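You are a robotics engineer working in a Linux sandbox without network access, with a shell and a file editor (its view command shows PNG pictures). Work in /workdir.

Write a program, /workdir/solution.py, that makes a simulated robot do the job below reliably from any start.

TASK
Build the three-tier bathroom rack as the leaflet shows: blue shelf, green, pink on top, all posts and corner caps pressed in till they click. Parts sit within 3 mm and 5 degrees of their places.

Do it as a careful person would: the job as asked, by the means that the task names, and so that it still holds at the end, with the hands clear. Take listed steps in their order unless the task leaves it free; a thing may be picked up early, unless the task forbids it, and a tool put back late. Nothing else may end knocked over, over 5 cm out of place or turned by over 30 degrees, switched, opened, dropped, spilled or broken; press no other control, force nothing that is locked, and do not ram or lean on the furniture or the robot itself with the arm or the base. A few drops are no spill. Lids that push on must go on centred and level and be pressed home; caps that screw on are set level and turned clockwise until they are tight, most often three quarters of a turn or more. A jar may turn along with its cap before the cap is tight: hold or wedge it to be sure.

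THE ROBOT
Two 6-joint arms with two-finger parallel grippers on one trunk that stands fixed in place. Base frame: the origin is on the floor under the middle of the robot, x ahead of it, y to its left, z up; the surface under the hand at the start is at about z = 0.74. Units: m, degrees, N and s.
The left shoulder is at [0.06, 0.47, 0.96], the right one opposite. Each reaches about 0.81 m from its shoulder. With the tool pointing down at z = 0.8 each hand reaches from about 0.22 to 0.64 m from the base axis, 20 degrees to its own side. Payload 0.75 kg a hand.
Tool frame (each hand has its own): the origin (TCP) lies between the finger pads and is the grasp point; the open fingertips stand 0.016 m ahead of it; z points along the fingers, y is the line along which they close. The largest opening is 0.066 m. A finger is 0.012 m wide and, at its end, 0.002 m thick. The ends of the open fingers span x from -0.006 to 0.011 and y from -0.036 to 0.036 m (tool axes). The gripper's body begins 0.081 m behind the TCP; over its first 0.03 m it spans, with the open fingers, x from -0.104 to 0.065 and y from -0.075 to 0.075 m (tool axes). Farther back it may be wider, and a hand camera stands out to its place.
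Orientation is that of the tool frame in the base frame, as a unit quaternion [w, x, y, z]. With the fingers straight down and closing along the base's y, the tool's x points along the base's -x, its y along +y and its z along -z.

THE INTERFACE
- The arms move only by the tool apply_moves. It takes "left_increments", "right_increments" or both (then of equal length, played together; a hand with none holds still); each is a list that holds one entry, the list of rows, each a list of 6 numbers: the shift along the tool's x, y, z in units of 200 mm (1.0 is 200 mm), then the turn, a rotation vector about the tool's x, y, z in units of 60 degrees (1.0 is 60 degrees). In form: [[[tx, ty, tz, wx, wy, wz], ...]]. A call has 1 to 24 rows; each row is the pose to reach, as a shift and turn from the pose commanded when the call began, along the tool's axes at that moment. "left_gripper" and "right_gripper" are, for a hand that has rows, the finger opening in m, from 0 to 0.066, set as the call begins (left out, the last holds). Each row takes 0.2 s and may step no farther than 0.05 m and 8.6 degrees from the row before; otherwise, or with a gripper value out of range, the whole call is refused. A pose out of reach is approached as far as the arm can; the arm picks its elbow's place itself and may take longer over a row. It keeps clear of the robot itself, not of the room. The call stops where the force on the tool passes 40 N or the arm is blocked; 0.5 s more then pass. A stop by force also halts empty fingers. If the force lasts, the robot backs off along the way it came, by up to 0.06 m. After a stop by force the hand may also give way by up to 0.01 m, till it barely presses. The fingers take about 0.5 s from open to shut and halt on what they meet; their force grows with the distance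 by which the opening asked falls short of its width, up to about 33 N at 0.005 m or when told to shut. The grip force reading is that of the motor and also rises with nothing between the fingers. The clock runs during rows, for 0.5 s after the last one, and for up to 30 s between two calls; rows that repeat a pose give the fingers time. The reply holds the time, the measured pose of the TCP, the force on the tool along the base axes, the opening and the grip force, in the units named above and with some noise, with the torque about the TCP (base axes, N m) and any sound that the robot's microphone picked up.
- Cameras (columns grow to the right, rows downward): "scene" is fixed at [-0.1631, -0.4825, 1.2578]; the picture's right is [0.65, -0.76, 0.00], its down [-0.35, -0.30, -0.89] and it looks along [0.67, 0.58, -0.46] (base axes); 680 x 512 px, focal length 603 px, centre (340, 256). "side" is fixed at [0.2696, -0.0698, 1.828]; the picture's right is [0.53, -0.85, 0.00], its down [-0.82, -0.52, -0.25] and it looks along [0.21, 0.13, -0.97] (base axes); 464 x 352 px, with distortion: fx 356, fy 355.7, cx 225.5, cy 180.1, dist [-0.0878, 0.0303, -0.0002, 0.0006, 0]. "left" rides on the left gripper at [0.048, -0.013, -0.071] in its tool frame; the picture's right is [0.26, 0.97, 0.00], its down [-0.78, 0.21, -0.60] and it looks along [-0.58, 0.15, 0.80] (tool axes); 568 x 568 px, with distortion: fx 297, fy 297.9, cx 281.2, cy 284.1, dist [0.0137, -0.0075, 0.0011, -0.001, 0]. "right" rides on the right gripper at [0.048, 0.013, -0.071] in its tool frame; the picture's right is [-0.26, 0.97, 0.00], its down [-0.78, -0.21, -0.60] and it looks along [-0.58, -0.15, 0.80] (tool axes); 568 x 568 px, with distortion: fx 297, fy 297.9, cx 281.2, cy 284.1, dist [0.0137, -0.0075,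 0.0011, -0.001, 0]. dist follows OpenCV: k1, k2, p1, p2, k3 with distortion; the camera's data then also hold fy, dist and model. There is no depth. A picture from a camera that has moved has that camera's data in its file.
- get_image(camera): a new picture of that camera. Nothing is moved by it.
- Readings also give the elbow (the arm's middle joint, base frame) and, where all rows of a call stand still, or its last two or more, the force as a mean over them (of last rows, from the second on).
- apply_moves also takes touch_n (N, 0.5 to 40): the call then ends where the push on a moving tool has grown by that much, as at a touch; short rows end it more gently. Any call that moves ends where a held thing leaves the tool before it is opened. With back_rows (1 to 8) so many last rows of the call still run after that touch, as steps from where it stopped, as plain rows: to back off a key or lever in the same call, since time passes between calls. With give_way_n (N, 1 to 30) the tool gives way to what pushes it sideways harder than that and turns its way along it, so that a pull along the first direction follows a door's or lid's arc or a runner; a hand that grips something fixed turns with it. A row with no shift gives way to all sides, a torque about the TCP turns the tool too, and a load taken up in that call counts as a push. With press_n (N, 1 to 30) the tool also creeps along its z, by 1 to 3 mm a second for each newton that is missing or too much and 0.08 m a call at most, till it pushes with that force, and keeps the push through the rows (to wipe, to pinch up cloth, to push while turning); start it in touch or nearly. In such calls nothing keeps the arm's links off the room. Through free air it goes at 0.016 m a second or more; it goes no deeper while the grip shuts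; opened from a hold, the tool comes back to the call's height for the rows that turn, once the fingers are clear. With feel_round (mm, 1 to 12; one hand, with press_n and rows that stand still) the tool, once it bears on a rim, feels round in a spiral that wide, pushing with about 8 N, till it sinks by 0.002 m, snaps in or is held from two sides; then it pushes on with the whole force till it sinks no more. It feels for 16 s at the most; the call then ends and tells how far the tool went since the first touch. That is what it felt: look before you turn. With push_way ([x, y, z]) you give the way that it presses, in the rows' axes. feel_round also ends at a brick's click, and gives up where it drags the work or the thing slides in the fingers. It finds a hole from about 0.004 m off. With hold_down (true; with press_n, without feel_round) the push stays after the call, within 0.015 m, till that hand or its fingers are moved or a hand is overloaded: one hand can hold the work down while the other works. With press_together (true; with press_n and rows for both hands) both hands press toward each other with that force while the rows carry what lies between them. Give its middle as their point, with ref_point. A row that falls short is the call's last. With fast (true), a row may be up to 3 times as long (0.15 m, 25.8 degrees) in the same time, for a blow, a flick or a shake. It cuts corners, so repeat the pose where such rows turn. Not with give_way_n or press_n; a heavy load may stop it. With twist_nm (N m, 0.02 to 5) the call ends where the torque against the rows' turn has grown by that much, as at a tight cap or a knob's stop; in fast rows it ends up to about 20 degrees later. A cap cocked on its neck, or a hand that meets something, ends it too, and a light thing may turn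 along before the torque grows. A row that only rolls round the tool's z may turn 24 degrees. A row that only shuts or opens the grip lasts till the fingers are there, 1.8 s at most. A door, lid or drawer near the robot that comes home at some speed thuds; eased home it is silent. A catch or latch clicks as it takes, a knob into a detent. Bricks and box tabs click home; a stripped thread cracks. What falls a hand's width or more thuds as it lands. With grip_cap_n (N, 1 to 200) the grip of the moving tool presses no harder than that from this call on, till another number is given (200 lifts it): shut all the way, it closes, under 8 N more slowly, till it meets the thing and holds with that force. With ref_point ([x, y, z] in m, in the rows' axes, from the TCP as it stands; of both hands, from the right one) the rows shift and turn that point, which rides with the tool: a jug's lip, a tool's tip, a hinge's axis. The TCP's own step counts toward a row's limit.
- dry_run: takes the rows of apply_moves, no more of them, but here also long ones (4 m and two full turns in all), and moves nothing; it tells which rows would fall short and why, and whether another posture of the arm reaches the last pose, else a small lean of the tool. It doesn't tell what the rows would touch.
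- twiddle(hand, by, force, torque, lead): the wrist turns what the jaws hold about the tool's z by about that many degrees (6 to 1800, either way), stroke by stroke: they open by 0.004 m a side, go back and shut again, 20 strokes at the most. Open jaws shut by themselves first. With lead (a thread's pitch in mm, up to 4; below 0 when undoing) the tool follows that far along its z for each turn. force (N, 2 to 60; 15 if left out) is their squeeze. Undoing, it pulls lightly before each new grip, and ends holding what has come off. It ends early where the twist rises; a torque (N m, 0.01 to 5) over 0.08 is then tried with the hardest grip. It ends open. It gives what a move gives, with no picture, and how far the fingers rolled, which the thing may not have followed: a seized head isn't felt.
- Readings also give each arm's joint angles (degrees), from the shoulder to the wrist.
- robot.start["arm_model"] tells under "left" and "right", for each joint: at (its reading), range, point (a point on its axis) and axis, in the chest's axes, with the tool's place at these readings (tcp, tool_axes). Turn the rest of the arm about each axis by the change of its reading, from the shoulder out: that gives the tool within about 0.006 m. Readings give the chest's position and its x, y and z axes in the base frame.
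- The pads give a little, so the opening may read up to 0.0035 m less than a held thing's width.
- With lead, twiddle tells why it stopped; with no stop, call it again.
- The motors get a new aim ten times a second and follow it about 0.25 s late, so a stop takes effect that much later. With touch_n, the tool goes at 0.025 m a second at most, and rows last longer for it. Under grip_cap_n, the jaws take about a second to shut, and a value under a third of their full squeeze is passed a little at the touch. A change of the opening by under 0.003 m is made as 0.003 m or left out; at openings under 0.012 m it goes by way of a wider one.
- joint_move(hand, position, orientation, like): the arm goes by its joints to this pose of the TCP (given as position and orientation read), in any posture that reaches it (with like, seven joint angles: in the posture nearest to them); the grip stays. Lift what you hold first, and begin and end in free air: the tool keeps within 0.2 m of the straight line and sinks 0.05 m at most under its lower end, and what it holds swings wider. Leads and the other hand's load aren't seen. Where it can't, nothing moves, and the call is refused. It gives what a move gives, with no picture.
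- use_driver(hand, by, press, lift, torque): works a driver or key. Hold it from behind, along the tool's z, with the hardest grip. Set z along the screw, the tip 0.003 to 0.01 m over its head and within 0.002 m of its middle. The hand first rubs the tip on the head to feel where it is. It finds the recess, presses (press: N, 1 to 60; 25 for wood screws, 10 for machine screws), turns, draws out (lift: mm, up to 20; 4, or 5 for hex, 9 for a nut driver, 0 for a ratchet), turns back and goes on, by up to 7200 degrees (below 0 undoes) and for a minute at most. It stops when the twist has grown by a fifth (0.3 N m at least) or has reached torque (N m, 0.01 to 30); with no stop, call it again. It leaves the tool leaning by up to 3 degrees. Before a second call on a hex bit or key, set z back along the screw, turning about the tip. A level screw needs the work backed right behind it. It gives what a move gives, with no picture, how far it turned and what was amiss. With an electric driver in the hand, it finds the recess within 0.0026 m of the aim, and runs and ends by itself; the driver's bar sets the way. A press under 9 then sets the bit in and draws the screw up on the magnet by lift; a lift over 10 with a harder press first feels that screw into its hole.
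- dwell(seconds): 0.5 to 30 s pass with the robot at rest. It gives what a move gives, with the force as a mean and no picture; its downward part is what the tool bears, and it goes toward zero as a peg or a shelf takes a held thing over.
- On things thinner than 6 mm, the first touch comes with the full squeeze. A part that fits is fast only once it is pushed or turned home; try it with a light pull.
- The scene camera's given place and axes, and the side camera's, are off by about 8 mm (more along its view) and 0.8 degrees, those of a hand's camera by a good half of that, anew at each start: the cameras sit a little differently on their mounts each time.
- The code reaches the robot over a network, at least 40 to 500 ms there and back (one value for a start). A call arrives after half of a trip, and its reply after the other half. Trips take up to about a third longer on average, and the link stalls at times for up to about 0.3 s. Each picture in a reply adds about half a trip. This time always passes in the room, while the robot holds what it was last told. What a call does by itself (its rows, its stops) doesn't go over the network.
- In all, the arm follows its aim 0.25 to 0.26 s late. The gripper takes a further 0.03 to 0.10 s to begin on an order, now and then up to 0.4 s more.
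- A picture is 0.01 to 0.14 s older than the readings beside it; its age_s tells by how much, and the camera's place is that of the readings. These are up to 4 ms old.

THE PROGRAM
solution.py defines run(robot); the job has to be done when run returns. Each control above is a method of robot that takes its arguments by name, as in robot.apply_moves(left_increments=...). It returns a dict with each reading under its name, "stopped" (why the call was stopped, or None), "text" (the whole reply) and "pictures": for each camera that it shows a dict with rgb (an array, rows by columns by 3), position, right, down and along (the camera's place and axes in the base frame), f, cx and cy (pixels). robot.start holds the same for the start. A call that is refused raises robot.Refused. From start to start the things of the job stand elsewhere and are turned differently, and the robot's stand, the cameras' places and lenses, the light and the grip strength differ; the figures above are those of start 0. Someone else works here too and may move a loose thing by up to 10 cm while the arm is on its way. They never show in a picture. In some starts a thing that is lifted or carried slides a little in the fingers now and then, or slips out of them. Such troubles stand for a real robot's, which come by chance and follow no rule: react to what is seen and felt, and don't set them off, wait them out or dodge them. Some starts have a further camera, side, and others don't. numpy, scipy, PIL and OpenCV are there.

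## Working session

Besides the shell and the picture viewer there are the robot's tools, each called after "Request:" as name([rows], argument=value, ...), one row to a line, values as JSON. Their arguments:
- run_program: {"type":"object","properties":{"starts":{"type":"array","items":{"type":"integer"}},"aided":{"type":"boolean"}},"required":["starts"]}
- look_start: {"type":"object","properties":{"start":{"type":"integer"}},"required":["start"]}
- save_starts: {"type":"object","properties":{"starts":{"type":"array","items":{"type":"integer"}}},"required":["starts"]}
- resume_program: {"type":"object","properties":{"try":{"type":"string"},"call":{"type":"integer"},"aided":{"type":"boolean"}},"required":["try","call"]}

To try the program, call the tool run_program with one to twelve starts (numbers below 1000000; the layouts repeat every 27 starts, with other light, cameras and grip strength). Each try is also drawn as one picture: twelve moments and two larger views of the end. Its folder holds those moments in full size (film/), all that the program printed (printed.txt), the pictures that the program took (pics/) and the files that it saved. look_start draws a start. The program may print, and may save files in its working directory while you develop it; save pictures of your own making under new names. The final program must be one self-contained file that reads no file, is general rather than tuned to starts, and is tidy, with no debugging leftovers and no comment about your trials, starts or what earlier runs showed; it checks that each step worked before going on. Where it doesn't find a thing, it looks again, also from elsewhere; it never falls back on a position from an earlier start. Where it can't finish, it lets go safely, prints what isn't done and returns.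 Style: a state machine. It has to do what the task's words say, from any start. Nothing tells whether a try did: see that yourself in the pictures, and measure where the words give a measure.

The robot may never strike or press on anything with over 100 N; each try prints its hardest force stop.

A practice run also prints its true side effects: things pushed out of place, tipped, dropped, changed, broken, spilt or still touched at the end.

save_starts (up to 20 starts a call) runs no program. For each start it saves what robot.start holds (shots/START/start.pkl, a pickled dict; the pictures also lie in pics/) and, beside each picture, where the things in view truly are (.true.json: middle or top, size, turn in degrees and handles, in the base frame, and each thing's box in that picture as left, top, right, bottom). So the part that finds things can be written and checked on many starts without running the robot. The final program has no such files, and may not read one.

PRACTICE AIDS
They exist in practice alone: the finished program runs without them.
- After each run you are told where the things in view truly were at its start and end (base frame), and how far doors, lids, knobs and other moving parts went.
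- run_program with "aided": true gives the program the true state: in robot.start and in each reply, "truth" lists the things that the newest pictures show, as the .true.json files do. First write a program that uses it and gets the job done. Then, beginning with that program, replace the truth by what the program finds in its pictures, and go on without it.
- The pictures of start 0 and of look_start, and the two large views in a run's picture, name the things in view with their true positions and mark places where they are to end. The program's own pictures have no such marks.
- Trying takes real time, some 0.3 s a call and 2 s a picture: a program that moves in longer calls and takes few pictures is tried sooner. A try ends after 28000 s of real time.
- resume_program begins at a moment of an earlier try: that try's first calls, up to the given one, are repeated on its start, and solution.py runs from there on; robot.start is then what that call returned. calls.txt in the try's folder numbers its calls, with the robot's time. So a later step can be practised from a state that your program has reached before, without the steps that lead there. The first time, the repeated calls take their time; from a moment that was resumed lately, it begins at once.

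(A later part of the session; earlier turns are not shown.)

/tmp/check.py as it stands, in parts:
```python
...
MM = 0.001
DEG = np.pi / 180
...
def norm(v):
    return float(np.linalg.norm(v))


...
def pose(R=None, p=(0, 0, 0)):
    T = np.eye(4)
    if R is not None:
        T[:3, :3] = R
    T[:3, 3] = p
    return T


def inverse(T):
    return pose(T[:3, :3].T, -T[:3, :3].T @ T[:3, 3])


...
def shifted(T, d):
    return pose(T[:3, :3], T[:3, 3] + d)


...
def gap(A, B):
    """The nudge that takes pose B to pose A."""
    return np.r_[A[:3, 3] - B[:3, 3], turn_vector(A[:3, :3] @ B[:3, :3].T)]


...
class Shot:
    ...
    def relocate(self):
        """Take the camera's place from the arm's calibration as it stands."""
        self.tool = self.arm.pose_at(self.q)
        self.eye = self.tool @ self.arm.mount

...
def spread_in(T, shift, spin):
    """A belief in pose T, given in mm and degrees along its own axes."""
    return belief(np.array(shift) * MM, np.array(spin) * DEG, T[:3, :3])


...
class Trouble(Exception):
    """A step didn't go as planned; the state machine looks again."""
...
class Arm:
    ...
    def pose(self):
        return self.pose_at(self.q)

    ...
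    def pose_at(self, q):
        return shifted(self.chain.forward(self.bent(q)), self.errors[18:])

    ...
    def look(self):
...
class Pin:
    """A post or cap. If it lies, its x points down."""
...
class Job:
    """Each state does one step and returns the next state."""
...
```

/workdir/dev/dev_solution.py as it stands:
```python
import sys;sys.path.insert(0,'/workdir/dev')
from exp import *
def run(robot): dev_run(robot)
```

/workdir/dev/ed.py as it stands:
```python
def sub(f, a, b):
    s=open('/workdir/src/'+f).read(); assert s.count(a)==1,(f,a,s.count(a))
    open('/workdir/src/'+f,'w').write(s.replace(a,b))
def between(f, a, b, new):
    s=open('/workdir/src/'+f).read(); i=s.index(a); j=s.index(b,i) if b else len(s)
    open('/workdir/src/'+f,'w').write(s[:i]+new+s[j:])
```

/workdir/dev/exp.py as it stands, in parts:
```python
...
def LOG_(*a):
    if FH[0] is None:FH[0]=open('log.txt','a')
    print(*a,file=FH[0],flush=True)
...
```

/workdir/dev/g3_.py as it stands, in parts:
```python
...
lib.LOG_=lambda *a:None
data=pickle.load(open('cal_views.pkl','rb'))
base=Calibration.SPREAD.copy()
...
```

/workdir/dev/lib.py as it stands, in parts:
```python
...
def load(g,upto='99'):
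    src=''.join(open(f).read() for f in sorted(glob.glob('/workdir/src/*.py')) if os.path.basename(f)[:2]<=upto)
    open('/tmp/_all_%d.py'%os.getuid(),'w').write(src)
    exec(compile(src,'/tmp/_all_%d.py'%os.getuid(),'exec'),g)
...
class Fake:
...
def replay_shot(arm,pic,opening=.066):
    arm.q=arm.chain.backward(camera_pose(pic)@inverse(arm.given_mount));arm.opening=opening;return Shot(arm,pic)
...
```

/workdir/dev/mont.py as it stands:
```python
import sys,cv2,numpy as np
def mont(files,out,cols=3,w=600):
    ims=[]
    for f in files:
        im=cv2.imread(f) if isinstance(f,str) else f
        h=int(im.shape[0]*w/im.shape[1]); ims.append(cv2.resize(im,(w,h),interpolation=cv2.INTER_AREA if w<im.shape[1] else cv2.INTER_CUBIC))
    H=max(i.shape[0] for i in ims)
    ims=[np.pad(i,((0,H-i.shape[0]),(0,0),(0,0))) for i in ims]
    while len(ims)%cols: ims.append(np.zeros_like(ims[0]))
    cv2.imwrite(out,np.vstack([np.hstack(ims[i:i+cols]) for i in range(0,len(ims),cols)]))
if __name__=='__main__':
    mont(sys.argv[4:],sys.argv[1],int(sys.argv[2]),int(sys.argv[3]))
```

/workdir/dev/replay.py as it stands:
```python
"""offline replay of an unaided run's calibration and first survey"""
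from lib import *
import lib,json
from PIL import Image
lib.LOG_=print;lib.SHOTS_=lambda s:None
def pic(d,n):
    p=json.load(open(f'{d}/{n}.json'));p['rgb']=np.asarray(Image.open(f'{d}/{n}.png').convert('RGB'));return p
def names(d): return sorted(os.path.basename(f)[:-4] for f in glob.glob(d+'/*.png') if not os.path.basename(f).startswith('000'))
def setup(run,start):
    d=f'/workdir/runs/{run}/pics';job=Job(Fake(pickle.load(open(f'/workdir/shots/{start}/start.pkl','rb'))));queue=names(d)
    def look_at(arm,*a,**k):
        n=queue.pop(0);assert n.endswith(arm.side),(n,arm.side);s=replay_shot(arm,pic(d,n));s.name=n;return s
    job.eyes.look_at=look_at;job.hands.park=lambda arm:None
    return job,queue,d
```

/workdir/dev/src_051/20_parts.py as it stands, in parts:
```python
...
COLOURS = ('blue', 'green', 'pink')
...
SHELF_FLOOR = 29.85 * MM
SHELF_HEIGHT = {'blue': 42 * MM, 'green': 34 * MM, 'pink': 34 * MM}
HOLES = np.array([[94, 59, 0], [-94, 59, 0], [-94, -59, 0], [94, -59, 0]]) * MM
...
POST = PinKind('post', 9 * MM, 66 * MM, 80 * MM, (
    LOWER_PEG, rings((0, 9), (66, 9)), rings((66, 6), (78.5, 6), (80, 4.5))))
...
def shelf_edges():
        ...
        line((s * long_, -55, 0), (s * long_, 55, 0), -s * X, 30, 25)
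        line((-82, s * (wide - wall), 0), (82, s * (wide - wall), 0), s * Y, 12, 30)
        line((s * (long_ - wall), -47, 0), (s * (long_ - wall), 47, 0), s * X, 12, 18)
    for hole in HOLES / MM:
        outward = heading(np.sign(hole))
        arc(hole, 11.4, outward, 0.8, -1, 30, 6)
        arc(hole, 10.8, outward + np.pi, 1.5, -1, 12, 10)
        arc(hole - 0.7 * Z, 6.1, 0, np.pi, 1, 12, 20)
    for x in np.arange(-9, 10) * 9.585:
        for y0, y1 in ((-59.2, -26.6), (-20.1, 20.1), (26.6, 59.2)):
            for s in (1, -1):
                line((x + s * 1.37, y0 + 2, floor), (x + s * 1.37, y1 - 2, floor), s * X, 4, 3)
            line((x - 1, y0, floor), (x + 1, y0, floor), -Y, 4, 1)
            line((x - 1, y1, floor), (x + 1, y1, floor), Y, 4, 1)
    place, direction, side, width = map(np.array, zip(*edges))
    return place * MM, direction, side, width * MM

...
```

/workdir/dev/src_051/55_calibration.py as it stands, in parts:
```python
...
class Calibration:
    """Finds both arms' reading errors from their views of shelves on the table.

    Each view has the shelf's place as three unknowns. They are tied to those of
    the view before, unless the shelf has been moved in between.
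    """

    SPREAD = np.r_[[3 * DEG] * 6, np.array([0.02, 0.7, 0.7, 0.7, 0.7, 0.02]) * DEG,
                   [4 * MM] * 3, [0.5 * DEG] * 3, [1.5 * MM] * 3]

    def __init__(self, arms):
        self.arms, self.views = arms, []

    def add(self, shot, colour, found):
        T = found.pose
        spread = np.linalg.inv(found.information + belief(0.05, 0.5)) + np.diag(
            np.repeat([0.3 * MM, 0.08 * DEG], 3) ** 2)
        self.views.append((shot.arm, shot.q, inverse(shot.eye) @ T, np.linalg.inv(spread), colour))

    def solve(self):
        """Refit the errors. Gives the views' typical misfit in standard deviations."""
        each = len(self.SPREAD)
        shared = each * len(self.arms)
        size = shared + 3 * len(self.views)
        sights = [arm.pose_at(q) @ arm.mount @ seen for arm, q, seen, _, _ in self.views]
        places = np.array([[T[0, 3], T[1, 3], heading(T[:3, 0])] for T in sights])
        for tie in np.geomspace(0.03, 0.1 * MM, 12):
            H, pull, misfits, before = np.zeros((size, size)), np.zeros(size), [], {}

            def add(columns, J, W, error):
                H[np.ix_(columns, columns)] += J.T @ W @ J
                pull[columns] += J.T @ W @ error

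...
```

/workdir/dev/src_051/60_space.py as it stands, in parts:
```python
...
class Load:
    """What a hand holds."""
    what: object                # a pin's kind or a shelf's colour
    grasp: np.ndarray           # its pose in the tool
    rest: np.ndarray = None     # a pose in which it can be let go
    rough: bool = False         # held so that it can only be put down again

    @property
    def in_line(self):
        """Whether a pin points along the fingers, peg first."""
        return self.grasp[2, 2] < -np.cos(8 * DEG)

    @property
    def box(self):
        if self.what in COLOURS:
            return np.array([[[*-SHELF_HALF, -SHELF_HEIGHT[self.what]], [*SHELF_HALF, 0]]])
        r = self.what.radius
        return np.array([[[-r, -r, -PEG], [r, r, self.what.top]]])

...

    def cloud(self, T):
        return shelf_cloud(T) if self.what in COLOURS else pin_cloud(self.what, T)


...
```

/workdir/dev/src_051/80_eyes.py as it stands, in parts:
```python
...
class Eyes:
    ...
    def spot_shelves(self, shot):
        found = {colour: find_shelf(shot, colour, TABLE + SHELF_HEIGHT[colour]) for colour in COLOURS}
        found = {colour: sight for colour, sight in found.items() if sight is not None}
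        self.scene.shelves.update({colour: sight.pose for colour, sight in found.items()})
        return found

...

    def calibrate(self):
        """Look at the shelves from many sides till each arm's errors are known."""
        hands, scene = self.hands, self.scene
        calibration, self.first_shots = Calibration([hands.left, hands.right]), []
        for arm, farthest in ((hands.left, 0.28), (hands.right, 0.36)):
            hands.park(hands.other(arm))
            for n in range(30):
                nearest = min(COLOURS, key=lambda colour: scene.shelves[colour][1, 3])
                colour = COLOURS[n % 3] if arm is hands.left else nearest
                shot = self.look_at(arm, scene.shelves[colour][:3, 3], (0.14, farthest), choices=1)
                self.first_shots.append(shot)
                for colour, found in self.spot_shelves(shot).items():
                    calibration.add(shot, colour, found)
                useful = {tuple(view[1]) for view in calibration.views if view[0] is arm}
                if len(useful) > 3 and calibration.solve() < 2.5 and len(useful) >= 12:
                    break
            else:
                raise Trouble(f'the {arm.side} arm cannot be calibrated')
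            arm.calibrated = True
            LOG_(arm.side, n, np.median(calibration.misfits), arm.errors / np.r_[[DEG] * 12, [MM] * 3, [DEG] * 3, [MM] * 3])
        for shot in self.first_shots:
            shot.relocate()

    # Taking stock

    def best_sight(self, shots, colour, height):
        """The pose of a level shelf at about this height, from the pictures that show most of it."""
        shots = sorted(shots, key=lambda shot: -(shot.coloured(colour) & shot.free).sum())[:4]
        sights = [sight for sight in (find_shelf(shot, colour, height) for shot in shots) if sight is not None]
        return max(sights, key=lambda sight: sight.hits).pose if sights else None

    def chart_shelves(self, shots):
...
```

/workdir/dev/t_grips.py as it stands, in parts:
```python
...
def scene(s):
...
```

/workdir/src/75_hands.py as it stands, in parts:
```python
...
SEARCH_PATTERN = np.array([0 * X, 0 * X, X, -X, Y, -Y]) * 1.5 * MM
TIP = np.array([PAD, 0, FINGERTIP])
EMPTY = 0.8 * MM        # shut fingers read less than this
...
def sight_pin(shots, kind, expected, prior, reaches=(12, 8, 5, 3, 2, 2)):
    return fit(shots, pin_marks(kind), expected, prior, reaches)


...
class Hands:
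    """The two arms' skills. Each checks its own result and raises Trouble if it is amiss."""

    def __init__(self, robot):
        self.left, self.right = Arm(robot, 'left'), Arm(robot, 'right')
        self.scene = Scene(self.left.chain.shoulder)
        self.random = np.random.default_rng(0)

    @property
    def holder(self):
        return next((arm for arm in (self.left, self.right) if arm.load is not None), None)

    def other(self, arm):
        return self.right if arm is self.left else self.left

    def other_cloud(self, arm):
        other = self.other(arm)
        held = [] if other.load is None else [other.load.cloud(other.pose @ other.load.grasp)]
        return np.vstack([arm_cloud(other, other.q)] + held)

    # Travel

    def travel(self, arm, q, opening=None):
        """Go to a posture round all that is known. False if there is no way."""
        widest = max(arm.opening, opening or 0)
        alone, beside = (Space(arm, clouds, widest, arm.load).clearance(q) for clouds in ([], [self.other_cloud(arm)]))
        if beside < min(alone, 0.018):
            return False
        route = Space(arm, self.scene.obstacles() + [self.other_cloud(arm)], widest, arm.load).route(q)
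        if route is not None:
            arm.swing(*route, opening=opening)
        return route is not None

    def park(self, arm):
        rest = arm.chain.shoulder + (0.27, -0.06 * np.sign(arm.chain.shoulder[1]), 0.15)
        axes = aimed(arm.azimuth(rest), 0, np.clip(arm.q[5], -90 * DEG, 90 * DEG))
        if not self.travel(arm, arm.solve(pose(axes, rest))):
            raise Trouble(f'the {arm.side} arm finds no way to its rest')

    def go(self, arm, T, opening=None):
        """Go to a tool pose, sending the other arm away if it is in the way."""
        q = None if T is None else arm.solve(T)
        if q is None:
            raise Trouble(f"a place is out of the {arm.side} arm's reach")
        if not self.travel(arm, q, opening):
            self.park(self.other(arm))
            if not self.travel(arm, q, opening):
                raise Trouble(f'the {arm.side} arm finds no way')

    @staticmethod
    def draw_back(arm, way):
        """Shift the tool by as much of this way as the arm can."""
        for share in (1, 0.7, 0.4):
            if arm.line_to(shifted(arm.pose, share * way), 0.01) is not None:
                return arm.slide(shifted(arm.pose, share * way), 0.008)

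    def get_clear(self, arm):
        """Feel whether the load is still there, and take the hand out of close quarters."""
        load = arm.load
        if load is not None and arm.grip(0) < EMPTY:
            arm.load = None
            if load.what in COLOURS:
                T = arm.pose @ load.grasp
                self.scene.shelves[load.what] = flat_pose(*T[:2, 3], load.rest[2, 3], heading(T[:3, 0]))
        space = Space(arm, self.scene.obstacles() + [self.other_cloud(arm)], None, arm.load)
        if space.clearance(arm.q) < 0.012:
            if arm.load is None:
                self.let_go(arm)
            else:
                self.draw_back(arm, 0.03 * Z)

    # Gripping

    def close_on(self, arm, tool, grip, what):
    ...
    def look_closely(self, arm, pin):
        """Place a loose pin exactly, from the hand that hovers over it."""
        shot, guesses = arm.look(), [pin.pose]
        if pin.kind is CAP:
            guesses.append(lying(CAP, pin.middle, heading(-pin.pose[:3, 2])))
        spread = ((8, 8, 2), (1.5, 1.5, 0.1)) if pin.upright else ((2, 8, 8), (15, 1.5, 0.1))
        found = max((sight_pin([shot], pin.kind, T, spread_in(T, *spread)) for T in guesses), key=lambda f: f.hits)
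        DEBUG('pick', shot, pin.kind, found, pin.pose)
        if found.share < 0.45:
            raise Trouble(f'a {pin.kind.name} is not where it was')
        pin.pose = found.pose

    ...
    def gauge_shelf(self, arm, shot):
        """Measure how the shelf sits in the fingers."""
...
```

```bash
cd /workdir/dev; cat > e_.py <<'E'
from ed import *
sub('55_calibration.py',"[4 * MM] * 3, [0.5 * DEG] * 3, [1.5 * MM] * 3]","[4 * MM] * 3, [0.5 * DEG] * 3, 5 * MM, 5 * MM, 2 * MM]")
sub('55_calibration.py','''    def solve(self):
''','''    def discord(self, colour):
        """How far apart the two arms' latest views put a shelf."""
        latest = {arm: (arm.pose_at(q) @ arm.mount @ seen)[:2, 3]
                  for arm, q, seen, _, shelf in self.views if shelf == colour}
        return norm(np.subtract(*latest.values())) if len(latest) == len(self.arms) else np.inf

    def solve(self):
''')
between('80_eyes.py','    def calibrate(self):','    # Taking stock','''    @property
    def middle_shelf(self):
        """The shelf that both arms can look at."""
        return min(COLOURS, key=lambda colour: self.scene.shelves[colour][1, 3])

    def add_view(self, calibration, arm, colour):
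        farthest = 0.28 if arm is self.hands.left else 0.36
        shot = self.look_at(arm, self.scene.shelves[colour][:3, 3], (0.14, farthest), choices=1)
        self.first_shots.append(shot)
        for colour, found in self.spot_shelves(shot).items():
            calibration.add(shot, colour, found)

    def calibrate(self):
        """Look at the shelves from many sides till each arm's errors are known and the two arms agree."""
        hands, arms = self.hands, [self.hands.left, self.hands.right]
        calibration, self.first_shots = Calibration(arms), []
        for arm in arms:
            hands.park(hands.other(arm))
            for n in range(30):
                self.add_view(calibration, arm, COLOURS[n % 3] if arm is hands.left else self.middle_shelf)
                useful = {tuple(view[1]) for view in calibration.views if view[0] is arm}
                if len(useful) > 3 and calibration.solve() < 2.5 and len(useful) >= 12:
                    break
            else:
                raise Trouble(f'the {arm.side} arm cannot be calibrated')
            arm.calibrated = True
            LOG_(arm.side, n, np.median(calibration.misfits), arm.errors / np.r_[[DEG] * 12, [MM] * 3, [DEG] * 3, [MM] * 3])
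        for arm in arms * 3:
            self.add_view(calibration, arm, self.middle_shelf)
            calibration.solve()
            LOG_('discord', arm.side, calibration.discord(self.middle_shelf) / MM, len(calibration.views), calibration.misfits[-3:])
            if calibration.discord(self.middle_shelf) < 2.5 * MM:
                break
        else:
            hands.right.calibrated = False
            raise Trouble('the two arms do not agree on where a shelf is')
        for shot in self.first_shots:
            shot.relocate()

''')
sub('75_hands.py','''        found = max((sight_pin([shot], pin.kind, T, spread_in(T, *spread)) for T in guesses), key=lambda f: f.hits)
''','''        for ways in ([np.zeros(3)], AROUND):
            found = max((sight_pin([shot], pin.kind, shifted(T, way), spread_in(T, *spread))
                         for T, way in product(guesses, ways)), key=lambda fitted: fitted.hits)
            if found.share > 0.6:
                break
''')
sub('75_hands.py','''TIP = np.array(''','''AROUND = np.array(list(product((0, -6, 6), (0, -6, 6), [0]))) * MM
TIP = np.array(''')
sub('60_space.py','''    rough: bool = False         # held so that it can only be put down again

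''','''    rough: bool = False         # held so that it can only be put down again

    def __post_init__(self):
        self.first_grasp = self.grasp

''')
sub('60_space.py','''    def cloud(self, T):
''','''    def skip_slot(self):
        """A shelf that has slid by half a floor slot looks the same either way; suppose the other."""
        slide = (inverse(self.first_grasp) @ self.grasp)[0, 3]
        if abs(slide) > SLOT / 4:
            self.grasp = self.grasp @ pose(None, -np.sign(slide) * SLOT * X)

    def cloud(self, T):
''')
sub('20_parts.py','''SHELF_HEIGHT = {''','''SLOT = 9.585 * MM       # from one slot in the floor to the next
SHELF_HEIGHT = {''')
sub('20_parts.py','np.arange(-9, 10) * 9.585:','np.arange(-9, 10) * SLOT / MM:')
sub('75_hands.py','''            self.draw_back(arm, 0.03 * Z)
            self.gauge_shelf(arm, arm.look())
        raise Trouble('the shelf does''','''            self.draw_back(arm, 0.03 * Z)
            self.gauge_shelf(arm, arm.look())
            arm.load.skip_slot()
        raise Trouble('the shelf does''')
E
python e_.py; grep -n "middle_shelf" ../src/*.py | head -3; cat > g_.py <<'E'
from replay import *
lib.LOG_=lambda *a:None
job,queue,d=setup('053_start618',618)
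arm=job.left;arm.calibrated=True
arm.errors=np.array([0.05,-0.2,0.24,2.62,-0.43,3.11,0,0.28,-0.39,-0.13,0.05,0,-0.08,1.52,1.99,-0.28,0.35,0.07,0,0,-0.23])*np.r_[[DEG] * 12, [MM] * 3, [DEG] * 3, [MM] * 3]
lib.DEBUG=lambda tag,s,k,f,e:print(round(f.share,2),gap(f.pose,e)[:3]/MM)
for n in ['163_left','218_left','263_left','360_left','412_left']:
    arm.look=lambda:replay_shot(arm,pic(d,n),.032)
    t=time.time();job.hands.look_closely(arm,Pin(POST,pose(None,(.49884,-.08816,.762))));print(round(time.time()-t,2))
E
python g_.py
```

```text
../src/80_eyes.py:58:    def middle_shelf(self):
../src/80_eyes.py:76:                self.add_view(calibration, arm, COLOURS[n % 3] if arm is hands.left else self.middle_shelf)
../src/80_eyes.py:85:            self.add_view(calibration, arm, self.middle_shelf)
0.74 [ 7.43 15.71  1.82]
0.13
0.27 [ -2.54 -10.09  -2.17]Traceback (most recent call last):
  File "/workdir/dev/g_.py", line 9, in <module>
    t=time.time();job.hands.look_closely(arm,Pin(POST,pose(None,(.49884,-.08816,.762))));print(round(time.time()-t,2))
                  ~~~~~~~~~~~~~~~~~~~~~~^^^^^^^^^^^^^^^^^^^^^^^^^^^^^^^^^^^^^^^^^^^^^^^^
  File "/tmp/_all_1000.py", line 1680, in look_closely
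    raise Trouble(f'a {pin.kind.name} is not where it was')
lib.Trouble: a post is not where it was
```

```bash
cd /workdir/dev; cat > g_.py <<'E'
from replay import *
lib.LOG_=lambda *a:None
data=pickle.load(open('cal_views.pkl','rb'));start=618
d='/workdir/runs/053_start618/pics'
job=Job(Fake(pickle.load(open(f'/workdir/shots/{start}/start.pkl','rb'))));arms={'left':job.left,'right':job.right}
sp=Calibration.SPREAD.copy();sp[18:]=1.5*MM;Calibration.SPREAD=sp
cal=Calibration([job.left,job.right]);views=[(arms[v[0]],*v[1:]) for v in data[start]['views']];nl=sum(v[0] is job.left for v in views)
for n in (nl//2,nl,nl+5,nl+9,len(views)):cal.views=views[:n];m=cal.solve()
print('discord',cal.discord('blue')/MM)
arm=job.left;arm.calibrated=True
lib.DEBUG=lambda tag,s,k,f,e:print(round(f.share,2),gap(f.pose,e)[:3]/MM)
for n in ['163_left','218_left','263_left','360_left','412_left']:
    arm.look=lambda:replay_shot(arm,pic(d,n),.032)
    try:job.hands.look_closely(arm,Pin(POST,pose(None,(.49884,-.08816,.762))))
    except Trouble as e:print(e)
E
python g_.py
```

```text
discord 7.69692545150631
0.74 [-10.4    1.49   1.93]
0.77 [-10.27   1.69   1.05]
0.74 [-10.22  -0.21   0.17]
0.75 [-10.6    1.14   1.18]
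0.74 [-10.24   0.89   0.8 ]
```

```bash
cd /workdir/dev; python build.py /workdir/dev/cand_055.py; cp -r ../src src_055; cp dev_solution.py ../solution.py; df -h /workdir | tail -1
```

```text
unused __post_init__ 1049
unused local reach hull_marks
unused local reach measure
2660 lines
/dev/vda        252G   19G   63G  23% /
```

Request:
run_program(starts=[618,702,703,704,705,706,707,708], aided=true)

```text
start 618: the program ran to its end; ended at 1560 s after 780 calls; force stops 0; side effects: none; picture: runs/057_start618/film.png
truly, at the start (base frame, m): blue shelf middle [0.474, 0.181, 0.761], turned -174.0 degrees; green shelf middle [0.358, 0.394, 0.757], turned -93.0 degrees; pink shelf middle [0.552, 0.52, 0.757], turned -70.0 degrees; rack post middle [0.554, -0.094, 0.795], turned 77.0 degrees; rack post middle [0.543, -0.145, 0.795], turned 77.0 degrees; rack post middle [0.531, -0.195, 0.795], turned 77.0 degrees; rack post middle [0.52, -0.246, 0.795], turned 77.0 degrees; rack post middle [0.497, -0.081, 0.795], turned 77.0 degrees; rack post middle [0.486, -0.132, 0.795], turned 77.0 degrees; rack post middle [0.475, -0.183, 0.795], turned 77.0 degrees; rack post middle [0.463, -0.233, 0.795], turned 77.0 degrees; corner cap middle [0.646, 0.033, 0.751], turned 38.0 degrees; corner cap middle [0.618, -0.191, 0.751], turned 175.0 degrees; corner cap middle [0.301, -0.013, 0.751], turned -10.0 degrees; corner cap middle [0.439, -0.322, 0.751], turned -59.0 degrees; post stand middle [0.48, -0.157, 0.751], turned -103.0 degrees
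truly, at the end (base frame, m): blue shelf middle [0.333, 0.172, 0.761], turned 88.0 degrees; green shelf middle [0.333, 0.172, 0.865], turned -92.0 degrees; pink shelf middle [0.333, 0.172, 0.965], turned -92.0 degrees; rack post middle [0.271, 0.08, 0.915], turned -29.0 degrees; rack post middle [0.277, 0.268, 0.915], turned 117.0 degrees; rack post middle [0.395, 0.264, 0.915], turned 11.0 degrees; rack post middle [0.395, 0.264, 0.815], turned -125.0 degrees; rack post middle [0.389, 0.076, 0.815], turned 145.0 degrees; rack post middle [0.271, 0.08, 0.815], turned -138.0 degrees; rack post middle [0.389, 0.076, 0.915], turned -63.0 degrees; rack post middle [0.277, 0.268, 0.815], turned -32.0 degrees; corner cap middle [0.389, 0.076, 0.984], turned -179.0 degrees; corner cap middle [0.395, 0.264, 0.984], turned -105.0 degrees; corner cap middle [0.271, 0.08, 0.984], turned 119.0 degrees; corner cap middle [0.277, 0.268, 0.984], turned -106.0 degrees; short divider middle [0.485, -0.645, 0.783], turned -90.0 degrees
[144 336s] sweep: a cap has rolled away
[535 1117s] decide: the cap keeps shifting
[780 1560s] The rack is built.
[780 1560s] end: setbacks 0 detours 3 cpu 159 MB 409

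start 702: the program ran to its end; ended at 1290 s after 690 calls; force stops 0; side effects: none; picture: runs/057_start702/film.png
truly, at the start (base frame, m): blue shelf middle [0.467, 0.086, 0.761], turned 83.0 degrees; green shelf middle [0.36, 0.454, 0.757], turned 83.0 degrees; pink shelf middle [0.581, 0.376, 0.757], turned 18.0 degrees; rack post middle [0.635, -0.145, 0.795], turned 78.0 degrees; rack post middle [0.624, -0.195, 0.795], turned 78.0 degrees; rack post middle [0.613, -0.246, 0.795], turned 78.0 degrees; rack post middle [0.602, -0.297, 0.795], turned 78.0 degrees; rack post middle [0.578, -0.132, 0.795], turned 78.0 degrees; rack post middle [0.567, -0.183, 0.795], turned 78.0 degrees; rack post middle [0.557, -0.234, 0.795], turned 78.0 degrees; rack post middle [0.546, -0.285, 0.795], turned 78.0 degrees; corner cap middle [0.318, -0.087, 0.751], turned 20.0 degrees; corner cap middle [0.318, -0.228, 0.751], turned 35.0 degrees; corner cap middle [0.355, -0.281, 0.751], turned 67.0 degrees; corner cap middle [0.314, 0.001, 0.751], turned -29.0 degrees; post stand middle [0.562, -0.209, 0.751], turned -102.0 degrees
truly, at the end (base frame, m): blue shelf middle [0.349, 0.2, 0.761], turned 87.0 degrees; green shelf middle [0.349, 0.2, 0.865], turned 87.0 degrees; pink shelf middle [0.349, 0.2, 0.965], turned -93.0 degrees; rack post middle [0.413, 0.29, 0.915], turned 25.0 degrees; rack post middle [0.403, 0.103, 0.915], turned -41.0 degrees; rack post middle [0.413, 0.291, 0.815], turned 71.0 degrees; rack post middle [0.295, 0.296, 0.815], turned -156.0 degrees; rack post middle [0.285, 0.109, 0.915], turned -123.0 degrees; rack post middle [0.295, 0.297, 0.915], turned -49.0 degrees; rack post middle [0.403, 0.103, 0.815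], turned -30.0 degrees; rack post middle [0.286, 0.109, 0.815], turned -170.0 degrees; corner cap middle [0.295, 0.297, 0.984], turned -107.0 degrees; corner cap middle [0.403, 0.103, 0.984], turned 177.0 degrees; corner cap middle [0.413, 0.29, 0.984], turned -61.0 degrees; corner cap middle [0.285, 0.109, 0.984], turned 116.0 degrees; short divider middle [0.485, -0.645, 0.783], turned -90.0 degrees
[266 538s] add_shelf: the green shelf is not where it was
[690 1290s] The rack is built.
[690 1290s] end: setbacks 0 detours 0 cpu 73 MB 408

start 703: the program ran to its end; ended at 1368 s after 696 calls; force stops 0; side effects: none; picture: runs/057_start703/film.png
truly, at the start (base frame, m): blue shelf middle [0.537, 0.255, 0.761], turned 1.0 degrees; green shelf middle [0.41, 0.531, 0.757], turned -60.0 degrees; pink shelf middle [0.636, 0.533, 0.757], turned -87.0 degrees; rack post middle [0.497, 0.023, 0.795], turned 89.0 degrees; rack post middle [0.496, -0.029, 0.795], turned 89.0 degrees; rack post middle [0.495, -0.081, 0.795], turned 89.0 degrees; rack post middle [0.495, -0.133, 0.795], turned 89.0 degrees; rack post middle [0.439, 0.023, 0.795], turned 89.0 degrees; rack post middle [0.438, -0.029, 0.795], turned 89.0 degrees; rack post middle [0.437, -0.081, 0.795], turned 89.0 degrees; rack post middle [0.437, -0.133, 0.795], turned 89.0 degrees; corner cap middle [0.635, 0.062, 0.751], turned -60.0 degrees; corner cap middle [0.402, -0.22, 0.751], turned -43.0 degrees; corner cap middle [0.628, -0.104, 0.751], turned 55.0 degrees; corner cap middle [0.316, -0.138, 0.751], turned 16.0 degrees; post stand middle [0.438, -0.055, 0.751], turned -91.0 degrees
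truly, at the end (base frame, m): blue shelf middle [0.387, 0.273, 0.761], turned 0.0 degrees; green shelf middle [0.387, 0.272, 0.865], turned 180.0 degrees; pink shelf middle [0.387, 0.272, 0.965], turned 180.0 degrees; rack post middle [0.481, 0.213, 0.915], turned -104.0 degrees; rack post middle [0.293, 0.214, 0.915], turned -164.0 degrees; rack post middle [0.294, 0.332, 0.915], turned 23.0 degrees; rack post middle [0.293, 0.214, 0.815], turned 121.0 degrees; rack post middle [0.482, 0.331, 0.815], turned -92.0 degrees; rack post middle [0.482, 0.331, 0.915], turned -119.0 degrees; rack post middle [0.481, 0.213, 0.815], turned 2.0 degrees; rack post middle [0.294, 0.332, 0.815], turned 96.0 degrees; corner cap middle [0.481, 0.331, 0.984], turned -109.0 degrees; corner cap middle [0.293, 0.332, 0.984], turned -75.0 degrees; corner cap middle [0.293, 0.214, 0.984], turned 48.0 degrees; corner cap middle [0.481, 0.213, 0.984], turned 85.0 degrees; short divider middle [0.485, -0.545, 0.783], turned -90.0 degrees
[168 369s] fetch_pin: the left hand has no grip on a post
[696 1368s] The rack is built.
[696 1368s] end: setbacks 0 detours 2 cpu 87 MB 415

start 704: the program ran to its end; ended at 2000 s after 842 calls; force stops 0; side effects: none; picture: runs/057_start704/film.png
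truly, at the start (base frame, m): blue shelf middle [0.473, 0.133, 0.761], turned 34.0 degrees; green shelf middle [0.371, 0.416, 0.757], turned -87.0 degrees; pink shelf middle [0.609, 0.41, 0.757], turned -155.0 degrees; rack post middle [0.531, -0.086, 0.795], turned 101.0 degrees; rack post middle [0.54, -0.137, 0.795], turned 101.0 degrees; rack post middle [0.55, -0.188, 0.795], turned 101.0 degrees; rack post middle [0.56, -0.239, 0.795], turned 101.0 degrees; rack post middle [0.474, -0.097, 0.795], turned 101.0 degrees; rack post middle [0.483, -0.148, 0.795], turned 101.0 degrees; rack post middle [0.493, -0.199, 0.795], turned 101.0 degrees; rack post middle [0.503, -0.25, 0.795], turned 101.0 degrees; corner cap middle [0.345, -0.175, 0.751], turned -114.0 degrees; corner cap middle [0.337, -0.326, 0.751], turned -87.0 degrees; corner cap middle [0.629, -0.228, 0.751], turned 75.0 degrees; corner cap middle [0.306, -0.124, 0.751], turned 2.0 degrees; post stand middle [0.488, -0.173, 0.751], turned -79.0 degrees
truly, at the end (base frame, m): blue shelf middle [0.331, 0.173, 0.761], turned 91.0 degrees; green shelf middle [0.331, 0.173, 0.865], turned -89.0 degrees; pink shelf middle [0.331, 0.174, 0.965], turned 91.0 degrees; rack post middle [0.388, 0.268, 0.915], turned 79.0 degrees; rack post middle [0.392, 0.08, 0.915], turned -99.0 degrees; rack post middle [0.274, 0.078, 0.915], turned 31.0 degrees; rack post middle [0.27, 0.266, 0.815], turned -69.0 degrees; rack post middle [0.27, 0.266, 0.915], turned -52.0 degrees; rack post middle [0.392, 0.08, 0.815], turned -141.0 degrees; rack post middle [0.388, 0.268, 0.815], turned 12.0 degrees; rack post middle [0.274, 0.078, 0.815], turned -157.0 degrees; corner cap middle [0.27, 0.266, 0.984], turned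 -89.0 degrees; corner cap middle [0.392, 0.081, 0.984], turned 167.0 degrees; corner cap middle [0.388, 0.269, 0.984], turned -178.0 degrees; corner cap middle [0.274, 0.078, 0.984], turned 72.0 degrees; short divider middle [0.485, -0.645, 0.783], turned -90.0 degrees
[432 1041s] add_shelf: the rack is not where it was
[498 1211s] add_shelf: the rack is not where it was
[558 1363s] add_shelf: the rack is not where it was
[619 1509s] add_shelf: the rack is not where it was
[842 1999s] The rack is built.
[842 1999s] end: setbacks 0 detours 0 cpu 102 MB 405

start 705: the program ran to its end; ended at 1457 s after 695 calls; force stops 0; side effects: none; picture: runs/057_start705/film.png
truly, at the start (base frame, m): blue shelf middle [0.496, 0.214, 0.761], turned 146.0 degrees; green shelf middle [0.378, 0.482, 0.757], turned 98.0 degrees; pink shelf middle [0.658, 0.532, 0.757], turned 44.0 degrees; rack post middle [0.547, -0.009, 0.795], turned 91.0 degrees; rack post middle [0.548, -0.061, 0.795], turned 91.0 degrees; rack post middle [0.549, -0.113, 0.795], turned 91.0 degrees; rack post middle [0.55, -0.165, 0.795], turned 91.0 degrees; rack post middle [0.489, -0.01, 0.795], turned 91.0 degrees; rack post middle [0.49, -0.062, 0.795], turned 91.0 degrees; rack post middle [0.491, -0.114, 0.795], turned 91.0 degrees; rack post middle [0.492, -0.166, 0.795], turned 91.0 degrees; corner cap middle [0.393, -0.167, 0.751], turned -49.0 degrees; corner cap middle [0.577, -0.206, 0.751], turned 72.0 degrees; corner cap middle [0.308, -0.023, 0.751], turned 81.0 degrees; corner cap middle [0.449, -0.211, 0.751], turned -32.0 degrees; post stand middle [0.491, -0.088, 0.751], turned -89.0 degrees
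truly, at the end (base frame, m): blue shelf middle [0.393, 0.252, 0.761], turned -172.0 degrees; green shelf middle [0.392, 0.252, 0.865], turned 8.0 degrees; pink shelf middle [0.392, 0.252, 0.965], turned 8.0 degrees; rack post middle [0.494, 0.206, 0.915], turned 21.0 degrees; rack post middle [0.307, 0.181, 0.915], turned -113.0 degrees; rack post middle [0.478, 0.323, 0.915], turned -9.0 degrees; rack post middle [0.292, 0.298, 0.815], turned 127.0 degrees; rack post middle [0.291, 0.298, 0.915], turned 66.0 degrees; rack post middle [0.494, 0.206, 0.815], turned 82.0 degrees; rack post middle [0.308, 0.181, 0.815], turned -113.0 degrees; rack post middle [0.478, 0.323, 0.815], turned -159.0 degrees; corner cap middle [0.477, 0.323, 0.984], turned 134.0 degrees; corner cap middle [0.291, 0.298, 0.984], turned -78.0 degrees; corner cap middle [0.307, 0.181, 0.984], turned 83.0 degrees; corner cap middle [0.493, 0.206, 0.984], turned -150.0 degrees; short divider middle [0.485, -0.545, 0.783], turned -90.0 degrees
[139 341s] decide: a cap is not where it was
[695 1456s] The rack is built.
[695 1456s] end: setbacks 0 detours 2 cpu 85 MB 407

start 706: the program ran to its end; ended at 1453 s after 764 calls; force stops 0; side effects: none; picture: runs/057_start706/film.png
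truly, at the start (base frame, m): blue shelf middle [0.563, 0.258, 0.761], turned 27.0 degrees; green shelf middle [0.364, 0.536, 0.757], turned 100.0 degrees; pink shelf middle [0.576, 0.52, 0.757], turned 84.0 degrees; rack post middle [0.514, 0.103, 0.795], turned 87.0 degrees; rack post middle [0.511, 0.051, 0.795], turned 87.0 degrees; rack post middle [0.508, -0.001, 0.795], turned 87.0 degrees; rack post middle [0.506, -0.053, 0.795], turned 87.0 degrees; rack post middle [0.456, 0.105, 0.795], turned 87.0 degrees; rack post middle [0.453, 0.053, 0.795], turned 87.0 degrees; rack post middle [0.451, 0.002, 0.795], turned 87.0 degrees; rack post middle [0.448, -0.05, 0.795], turned 87.0 degrees; corner cap middle [0.525, -0.123, 0.751], turned -154.0 degrees; corner cap middle [0.345, -0.007, 0.751], turned -92.0 degrees; corner cap middle [0.62, 0.092, 0.751], turned -26.0 degrees; corner cap middle [0.341, 0.182, 0.751], turned -161.0 degrees; post stand middle [0.452, 0.027, 0.751], turned -93.0 degrees
truly, at the end (base frame, m): blue shelf middle [0.408, 0.32, 0.761], turned 0.0 degrees; green shelf middle [0.408, 0.32, 0.865], turned 0.0 degrees; pink shelf middle [0.408, 0.32, 0.965], turned 0.0 degrees; rack post middle [0.313, 0.262, 0.815], turned 91.0 degrees; rack post middle [0.502, 0.261, 0.915], turned 147.0 degrees; rack post middle [0.314, 0.262, 0.915], turned -133.0 degrees; rack post middle [0.314, 0.38, 0.915], turned 27.0 degrees; rack post middle [0.314, 0.38, 0.815], turned 11.0 degrees; rack post middle [0.502, 0.379, 0.915], turned -45.0 degrees; rack post middle [0.501, 0.261, 0.815], turned -3.0 degrees; corner cap middle [0.314, 0.379, 0.984], turned -75.0 degrees; corner cap middle [0.314, 0.261, 0.984], turned 108.0 degrees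; corner cap middle [0.502, 0.379, 0.984], turned -101.0 degrees; corner cap middle [0.502, 0.261, 0.984], turned 162.0 degrees; grey dish middle [0.363, -0.46, 0.751], turned -90.0 degrees; short divider middle [0.485, -0.445, 0.783], turned -90.0 degrees
[335 621s] fetch_pin: something is in the way of the right hand
[524 979s] add_shelf: the left arm was stopped: stopped in row 5 (left hand): the held thing left the tool; the commanded pose is now the measured one
[764 1453s] The rack is built.
[764 1453s] end: setbacks 0 detours 1 cpu 104 MB 408

start 707: the program ran to its end; ended at 1365 s after 693 calls; force stops 0; side effects: none; picture: runs/057_start707/film.png
truly, at the start (base frame, m): blue shelf middle [0.392, 0.234, 0.761], turned 122.0 degrees; green shelf middle [0.606, 0.294, 0.757], turned 97.0 degrees; pink shelf middle [0.494, 0.595, 0.757], turned -34.0 degrees; rack post middle [0.494, -0.029, 0.795], turned 95.0 degrees; rack post middle [0.498, -0.081, 0.795], turned 95.0 degrees; rack post middle [0.502, -0.133, 0.795], turned 95.0 degrees; rack post middle [0.507, -0.185, 0.795], turned 95.0 degrees; rack post middle [0.436, -0.034, 0.795], turned 95.0 degrees; rack post middle [0.44, -0.086, 0.795], turned 95.0 degrees; rack post middle [0.445, -0.138, 0.795], turned 95.0 degrees; rack post middle [0.449, -0.189, 0.795], turned 95.0 degrees; corner cap middle [0.289, 0.068, 0.751], turned 176.0 degrees; corner cap middle [0.583, -0.112, 0.751], turned -3.0 degrees; corner cap middle [0.545, -0.259, 0.751], turned 152.0 degrees; corner cap middle [0.396, 0.039, 0.751], turned 60.0 degrees; grey dish middle [0.363, -0.56, 0.751], turned -90.0 degrees
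truly, at the end (base frame, m): blue shelf middle [0.394, 0.232, 0.761], turned 123.0 degrees; green shelf middle [0.394, 0.232, 0.865], turned -57.0 degrees; pink shelf middle [0.394, 0.232, 0.965], turned -57.0 degrees; rack post middle [0.392, 0.343, 0.915], turned 59.0 degrees; rack post middle [0.494, 0.185, 0.915], turned -137.0 degrees; rack post middle [0.392, 0.343, 0.815], turned 105.0 degrees; rack post middle [0.494, 0.185, 0.815], turned 44.0 degrees; rack post middle [0.395, 0.121, 0.915], turned -46.0 degrees; rack post middle [0.293, 0.279, 0.915], turned 75.0 degrees; rack post middle [0.293, 0.279, 0.815], turned -32.0 degrees; rack post middle [0.395, 0.121, 0.815], turned -122.0 degrees; corner cap middle [0.494, 0.185, 0.984], turned -147.0 degrees; corner cap middle [0.395, 0.121, 0.984], turned 153.0 degrees; corner cap middle [0.293, 0.278, 0.984], turned -73.0 degrees; corner cap middle [0.392, 0.343, 0.984], turned 108.0 degrees; short divider middle [0.485, -0.545, 0.783], turned -90.0 degrees
[506 984s] fetch_pin: a cap is not where it was
[693 1365s] The rack is built.
[693 1365s] end: setbacks 0 detours 1 cpu 91 MB 405

start 708: the program ran to its end; ended at 1784 s after 702 calls; force stops 0; side effects: none; picture: runs/057_start708/film.png
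truly, at the start (base frame, m): blue shelf middle [0.446, 0.072, 0.761], turned -173.0 degrees; green shelf middle [0.374, 0.39, 0.757], turned -77.0 degrees; pink shelf middle [0.681, 0.442, 0.757], turned 126.0 degrees; rack post middle [0.592, -0.104, 0.795], turned 85.0 degrees; rack post middle [0.588, -0.155, 0.795], turned 85.0 degrees; rack post middle [0.584, -0.207, 0.795], turned 85.0 degrees; rack post middle [0.58, -0.259, 0.795], turned 85.0 degrees; rack post middle [0.534, -0.099, 0.795], turned 85.0 degrees; rack post middle [0.53, -0.151, 0.795], turned 85.0 degrees; rack post middle [0.526, -0.203, 0.795], turned 85.0 degrees; rack post middle [0.522, -0.255, 0.795], turned 85.0 degrees; corner cap middle [0.64, -0.031, 0.751], turned 118.0 degrees; corner cap middle [0.425, -0.257, 0.751], turned 176.0 degrees; corner cap middle [0.633, -0.131, 0.751], turned -156.0 degrees; corner cap middle [0.45, -0.305, 0.751], turned -160.0 degrees; post stand middle [0.528, -0.177, 0.751], turned -95.0 degrees
truly, at the end (base frame, m): blue shelf middle [0.426, 0.257, 0.761], turned -121.0 degrees; green shelf middle [0.426, 0.257, 0.865], turned -121.0 degrees; pink shelf middle [0.427, 0.257, 0.965], turned 59.0 degrees; rack post middle [0.525, 0.307, 0.915], turned 49.0 degrees; rack post middle [0.327, 0.207, 0.915], turned -101.0 degrees; rack post middle [0.525, 0.307, 0.815], turned -86.0 degrees; rack post middle [0.327, 0.207, 0.815], turned 138.0 degrees; rack post middle [0.428, 0.146, 0.915], turned -45.0 degrees; rack post middle [0.424, 0.368, 0.915], turned 6.0 degrees; rack post middle [0.428, 0.146, 0.815], turned 19.0 degrees; rack post middle [0.424, 0.368, 0.815], turned -12.0 degrees; corner cap middle [0.425, 0.368, 0.984], turned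 43.0 degrees; corner cap middle [0.429, 0.146, 0.984], turned -140.0 degrees; corner cap middle [0.328, 0.207, 0.984], turned 57.0 degrees; corner cap middle [0.526, 0.307, 0.984], turned -97.0 degrees; grey dish middle [0.363, -0.66, 0.751], turned -90.0 degrees
[583 1516s] fetch_pin: a cap is not where it was
[702 1784s] The rack is built.
[702 1784s] end: setbacks 0 detours 3 cpu 296 MB 406
```

```bash
cd /workdir; cp dev/cand_055.py solution.py; grep -h discord runs/057*/log.txt | cut -c1-80; cd runs/057_start704; grep -B3 "rack is not" log.txt | cut -c1-170; grep "tier l" log.txt | tail -7 | cut -c1-120
```

```text
discord left 0.03772935629432844 44 [0.65 0.46 0.75]
discord left 0.1397174338520457 43 [0.27 0.61 0.57]
discord left 0.09768101826803119 34 [0.35 0.29 0.79]
discord left 0.1319412563441623 42 [0.27 0.57 0.25]
discord left 0.41074490237625505 32 [0.38 0.61 0.42]
discord left 0.2719586991913739 40 [0.36 0.36 0.34]
discord left 0.046578427315468234 45 [0.4  0.49 0.48]
discord left 0.5164545576852013 29 [0.65 0.35 1.15]
  slid? 1.01 0.53 [-0.27 -0.24 -0.52  0.64 -0.84  0.03]
  [52 #428] held l pink share 0.53 hits 69 moved(tool) [ 0.05 -0.31 -0.21] [-0.22  0.19  0.39] in tool [  3.32 -68.48  -8.98]
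  [53 #432] tier l green share 0.00 hits 0 moved(tool) [0. 0. 0.] [0. 0. 0.] in tool [  3.84 -65.77 132.29]
!! add_shelf: the rack is not where it was
--
  slid? 1.0 0.55 [ 0.   -0.    0.01 -0.    0.01  0.  ]
  [56 #494] held l pink share 0.55 hits 76 moved(tool) [0.42 0.3  0.25] [-0.6  -0.65  0.43] in tool [  3.88 -68.66  -7.19]
  [57 #498] tier l green share 0.00 hits 0 moved(tool) [0. 0. 0.] [0. 0. 0.] in tool [  0.47 -65.95 133.78]
!! add_shelf: the rack is not where it was
--
  slid? 1.01 0.55 [-0.03  0.   -0.02  0.03 -0.05  0.  ]
  [60 #554] held l pink share 0.54 hits 73 moved(tool) [0.77 0.75 0.81] [-0.73 -0.67  0.24] in tool [  3.62 -68.69  -8.43]
  [61 #558] tier l green share 0.00 hits 0 moved(tool) [0. 0. 0.] [0. 0. 0.] in tool [  1.47 -67.18 130.84]
!! add_shelf: the rack is not where it was
--
  slid? 0.99 0.52 [-0.01 -0.01 -0.01  0.03 -0.03 -0.  ]
  [65 #615] held l pink share 0.52 hits 67 moved(tool) [ 0.91 -0.86  0.43] [-0.53 -0.86  0.23] in tool [  3.37 -68.71  -9.05]
  [66 #619] tier l green share 0.00 hits 0 moved(tool) [0. 0. 0.] [0. 0. 0.] in tool [ -1.57 -65.94 131.84]
!! add_shelf: the rack is not where it was
  [61 #558] tier l green share 0.00 hits 0 moved(tool) [0. 0. 0.] [0. 0. 0.] in tool [  1.47 -67.18 130.84]
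  [66 #619] tier l green share 0.00 hits 0 moved(tool) [0. 0. 0.] [0. 0. 0.] in tool [ -1.57 -65.94 131.84]
  [70 #681] tier l green share 0.74 hits 225 moved(tool) [-0.16  0.09 -0.  ] [-0.48 -0.13  0.02] in tool [-26.8    8.06 
  [78 #709] tier l pink share 0.66 hits 140 moved(tool) [ 0.02  0.57 -0.13] [0.17 0.19 0.14] in tool [ 97.68 -60.44  63.
  [84 #744] tier l pink share 0.70 hits 205 moved(tool) [0.49 0.3  0.18] [-0.02 -0.07 -0.13] in tool [78.33 83.69 59.84]
  [90 #779] tier l pink share 0.70 hits 171 moved(tool) [ 0.27 -0.71 -0.55] [ 0.07 -0.33 -0.14] in tool [85.73 75.13 57.
  [97 #821] tier l pink share 0.71 hits 138 moved(tool) [0.15 0.41 0.06] [-0.09 -0.17 -0.04] in tool [ 82.68 -73.55  61.
```

```bash
cd /workdir/dev; python mont.py /workdir/v/m.jpg 3 520 ../runs/057_start704/d0{52,53,70}_*.jpg
```

```text
(no output)
```

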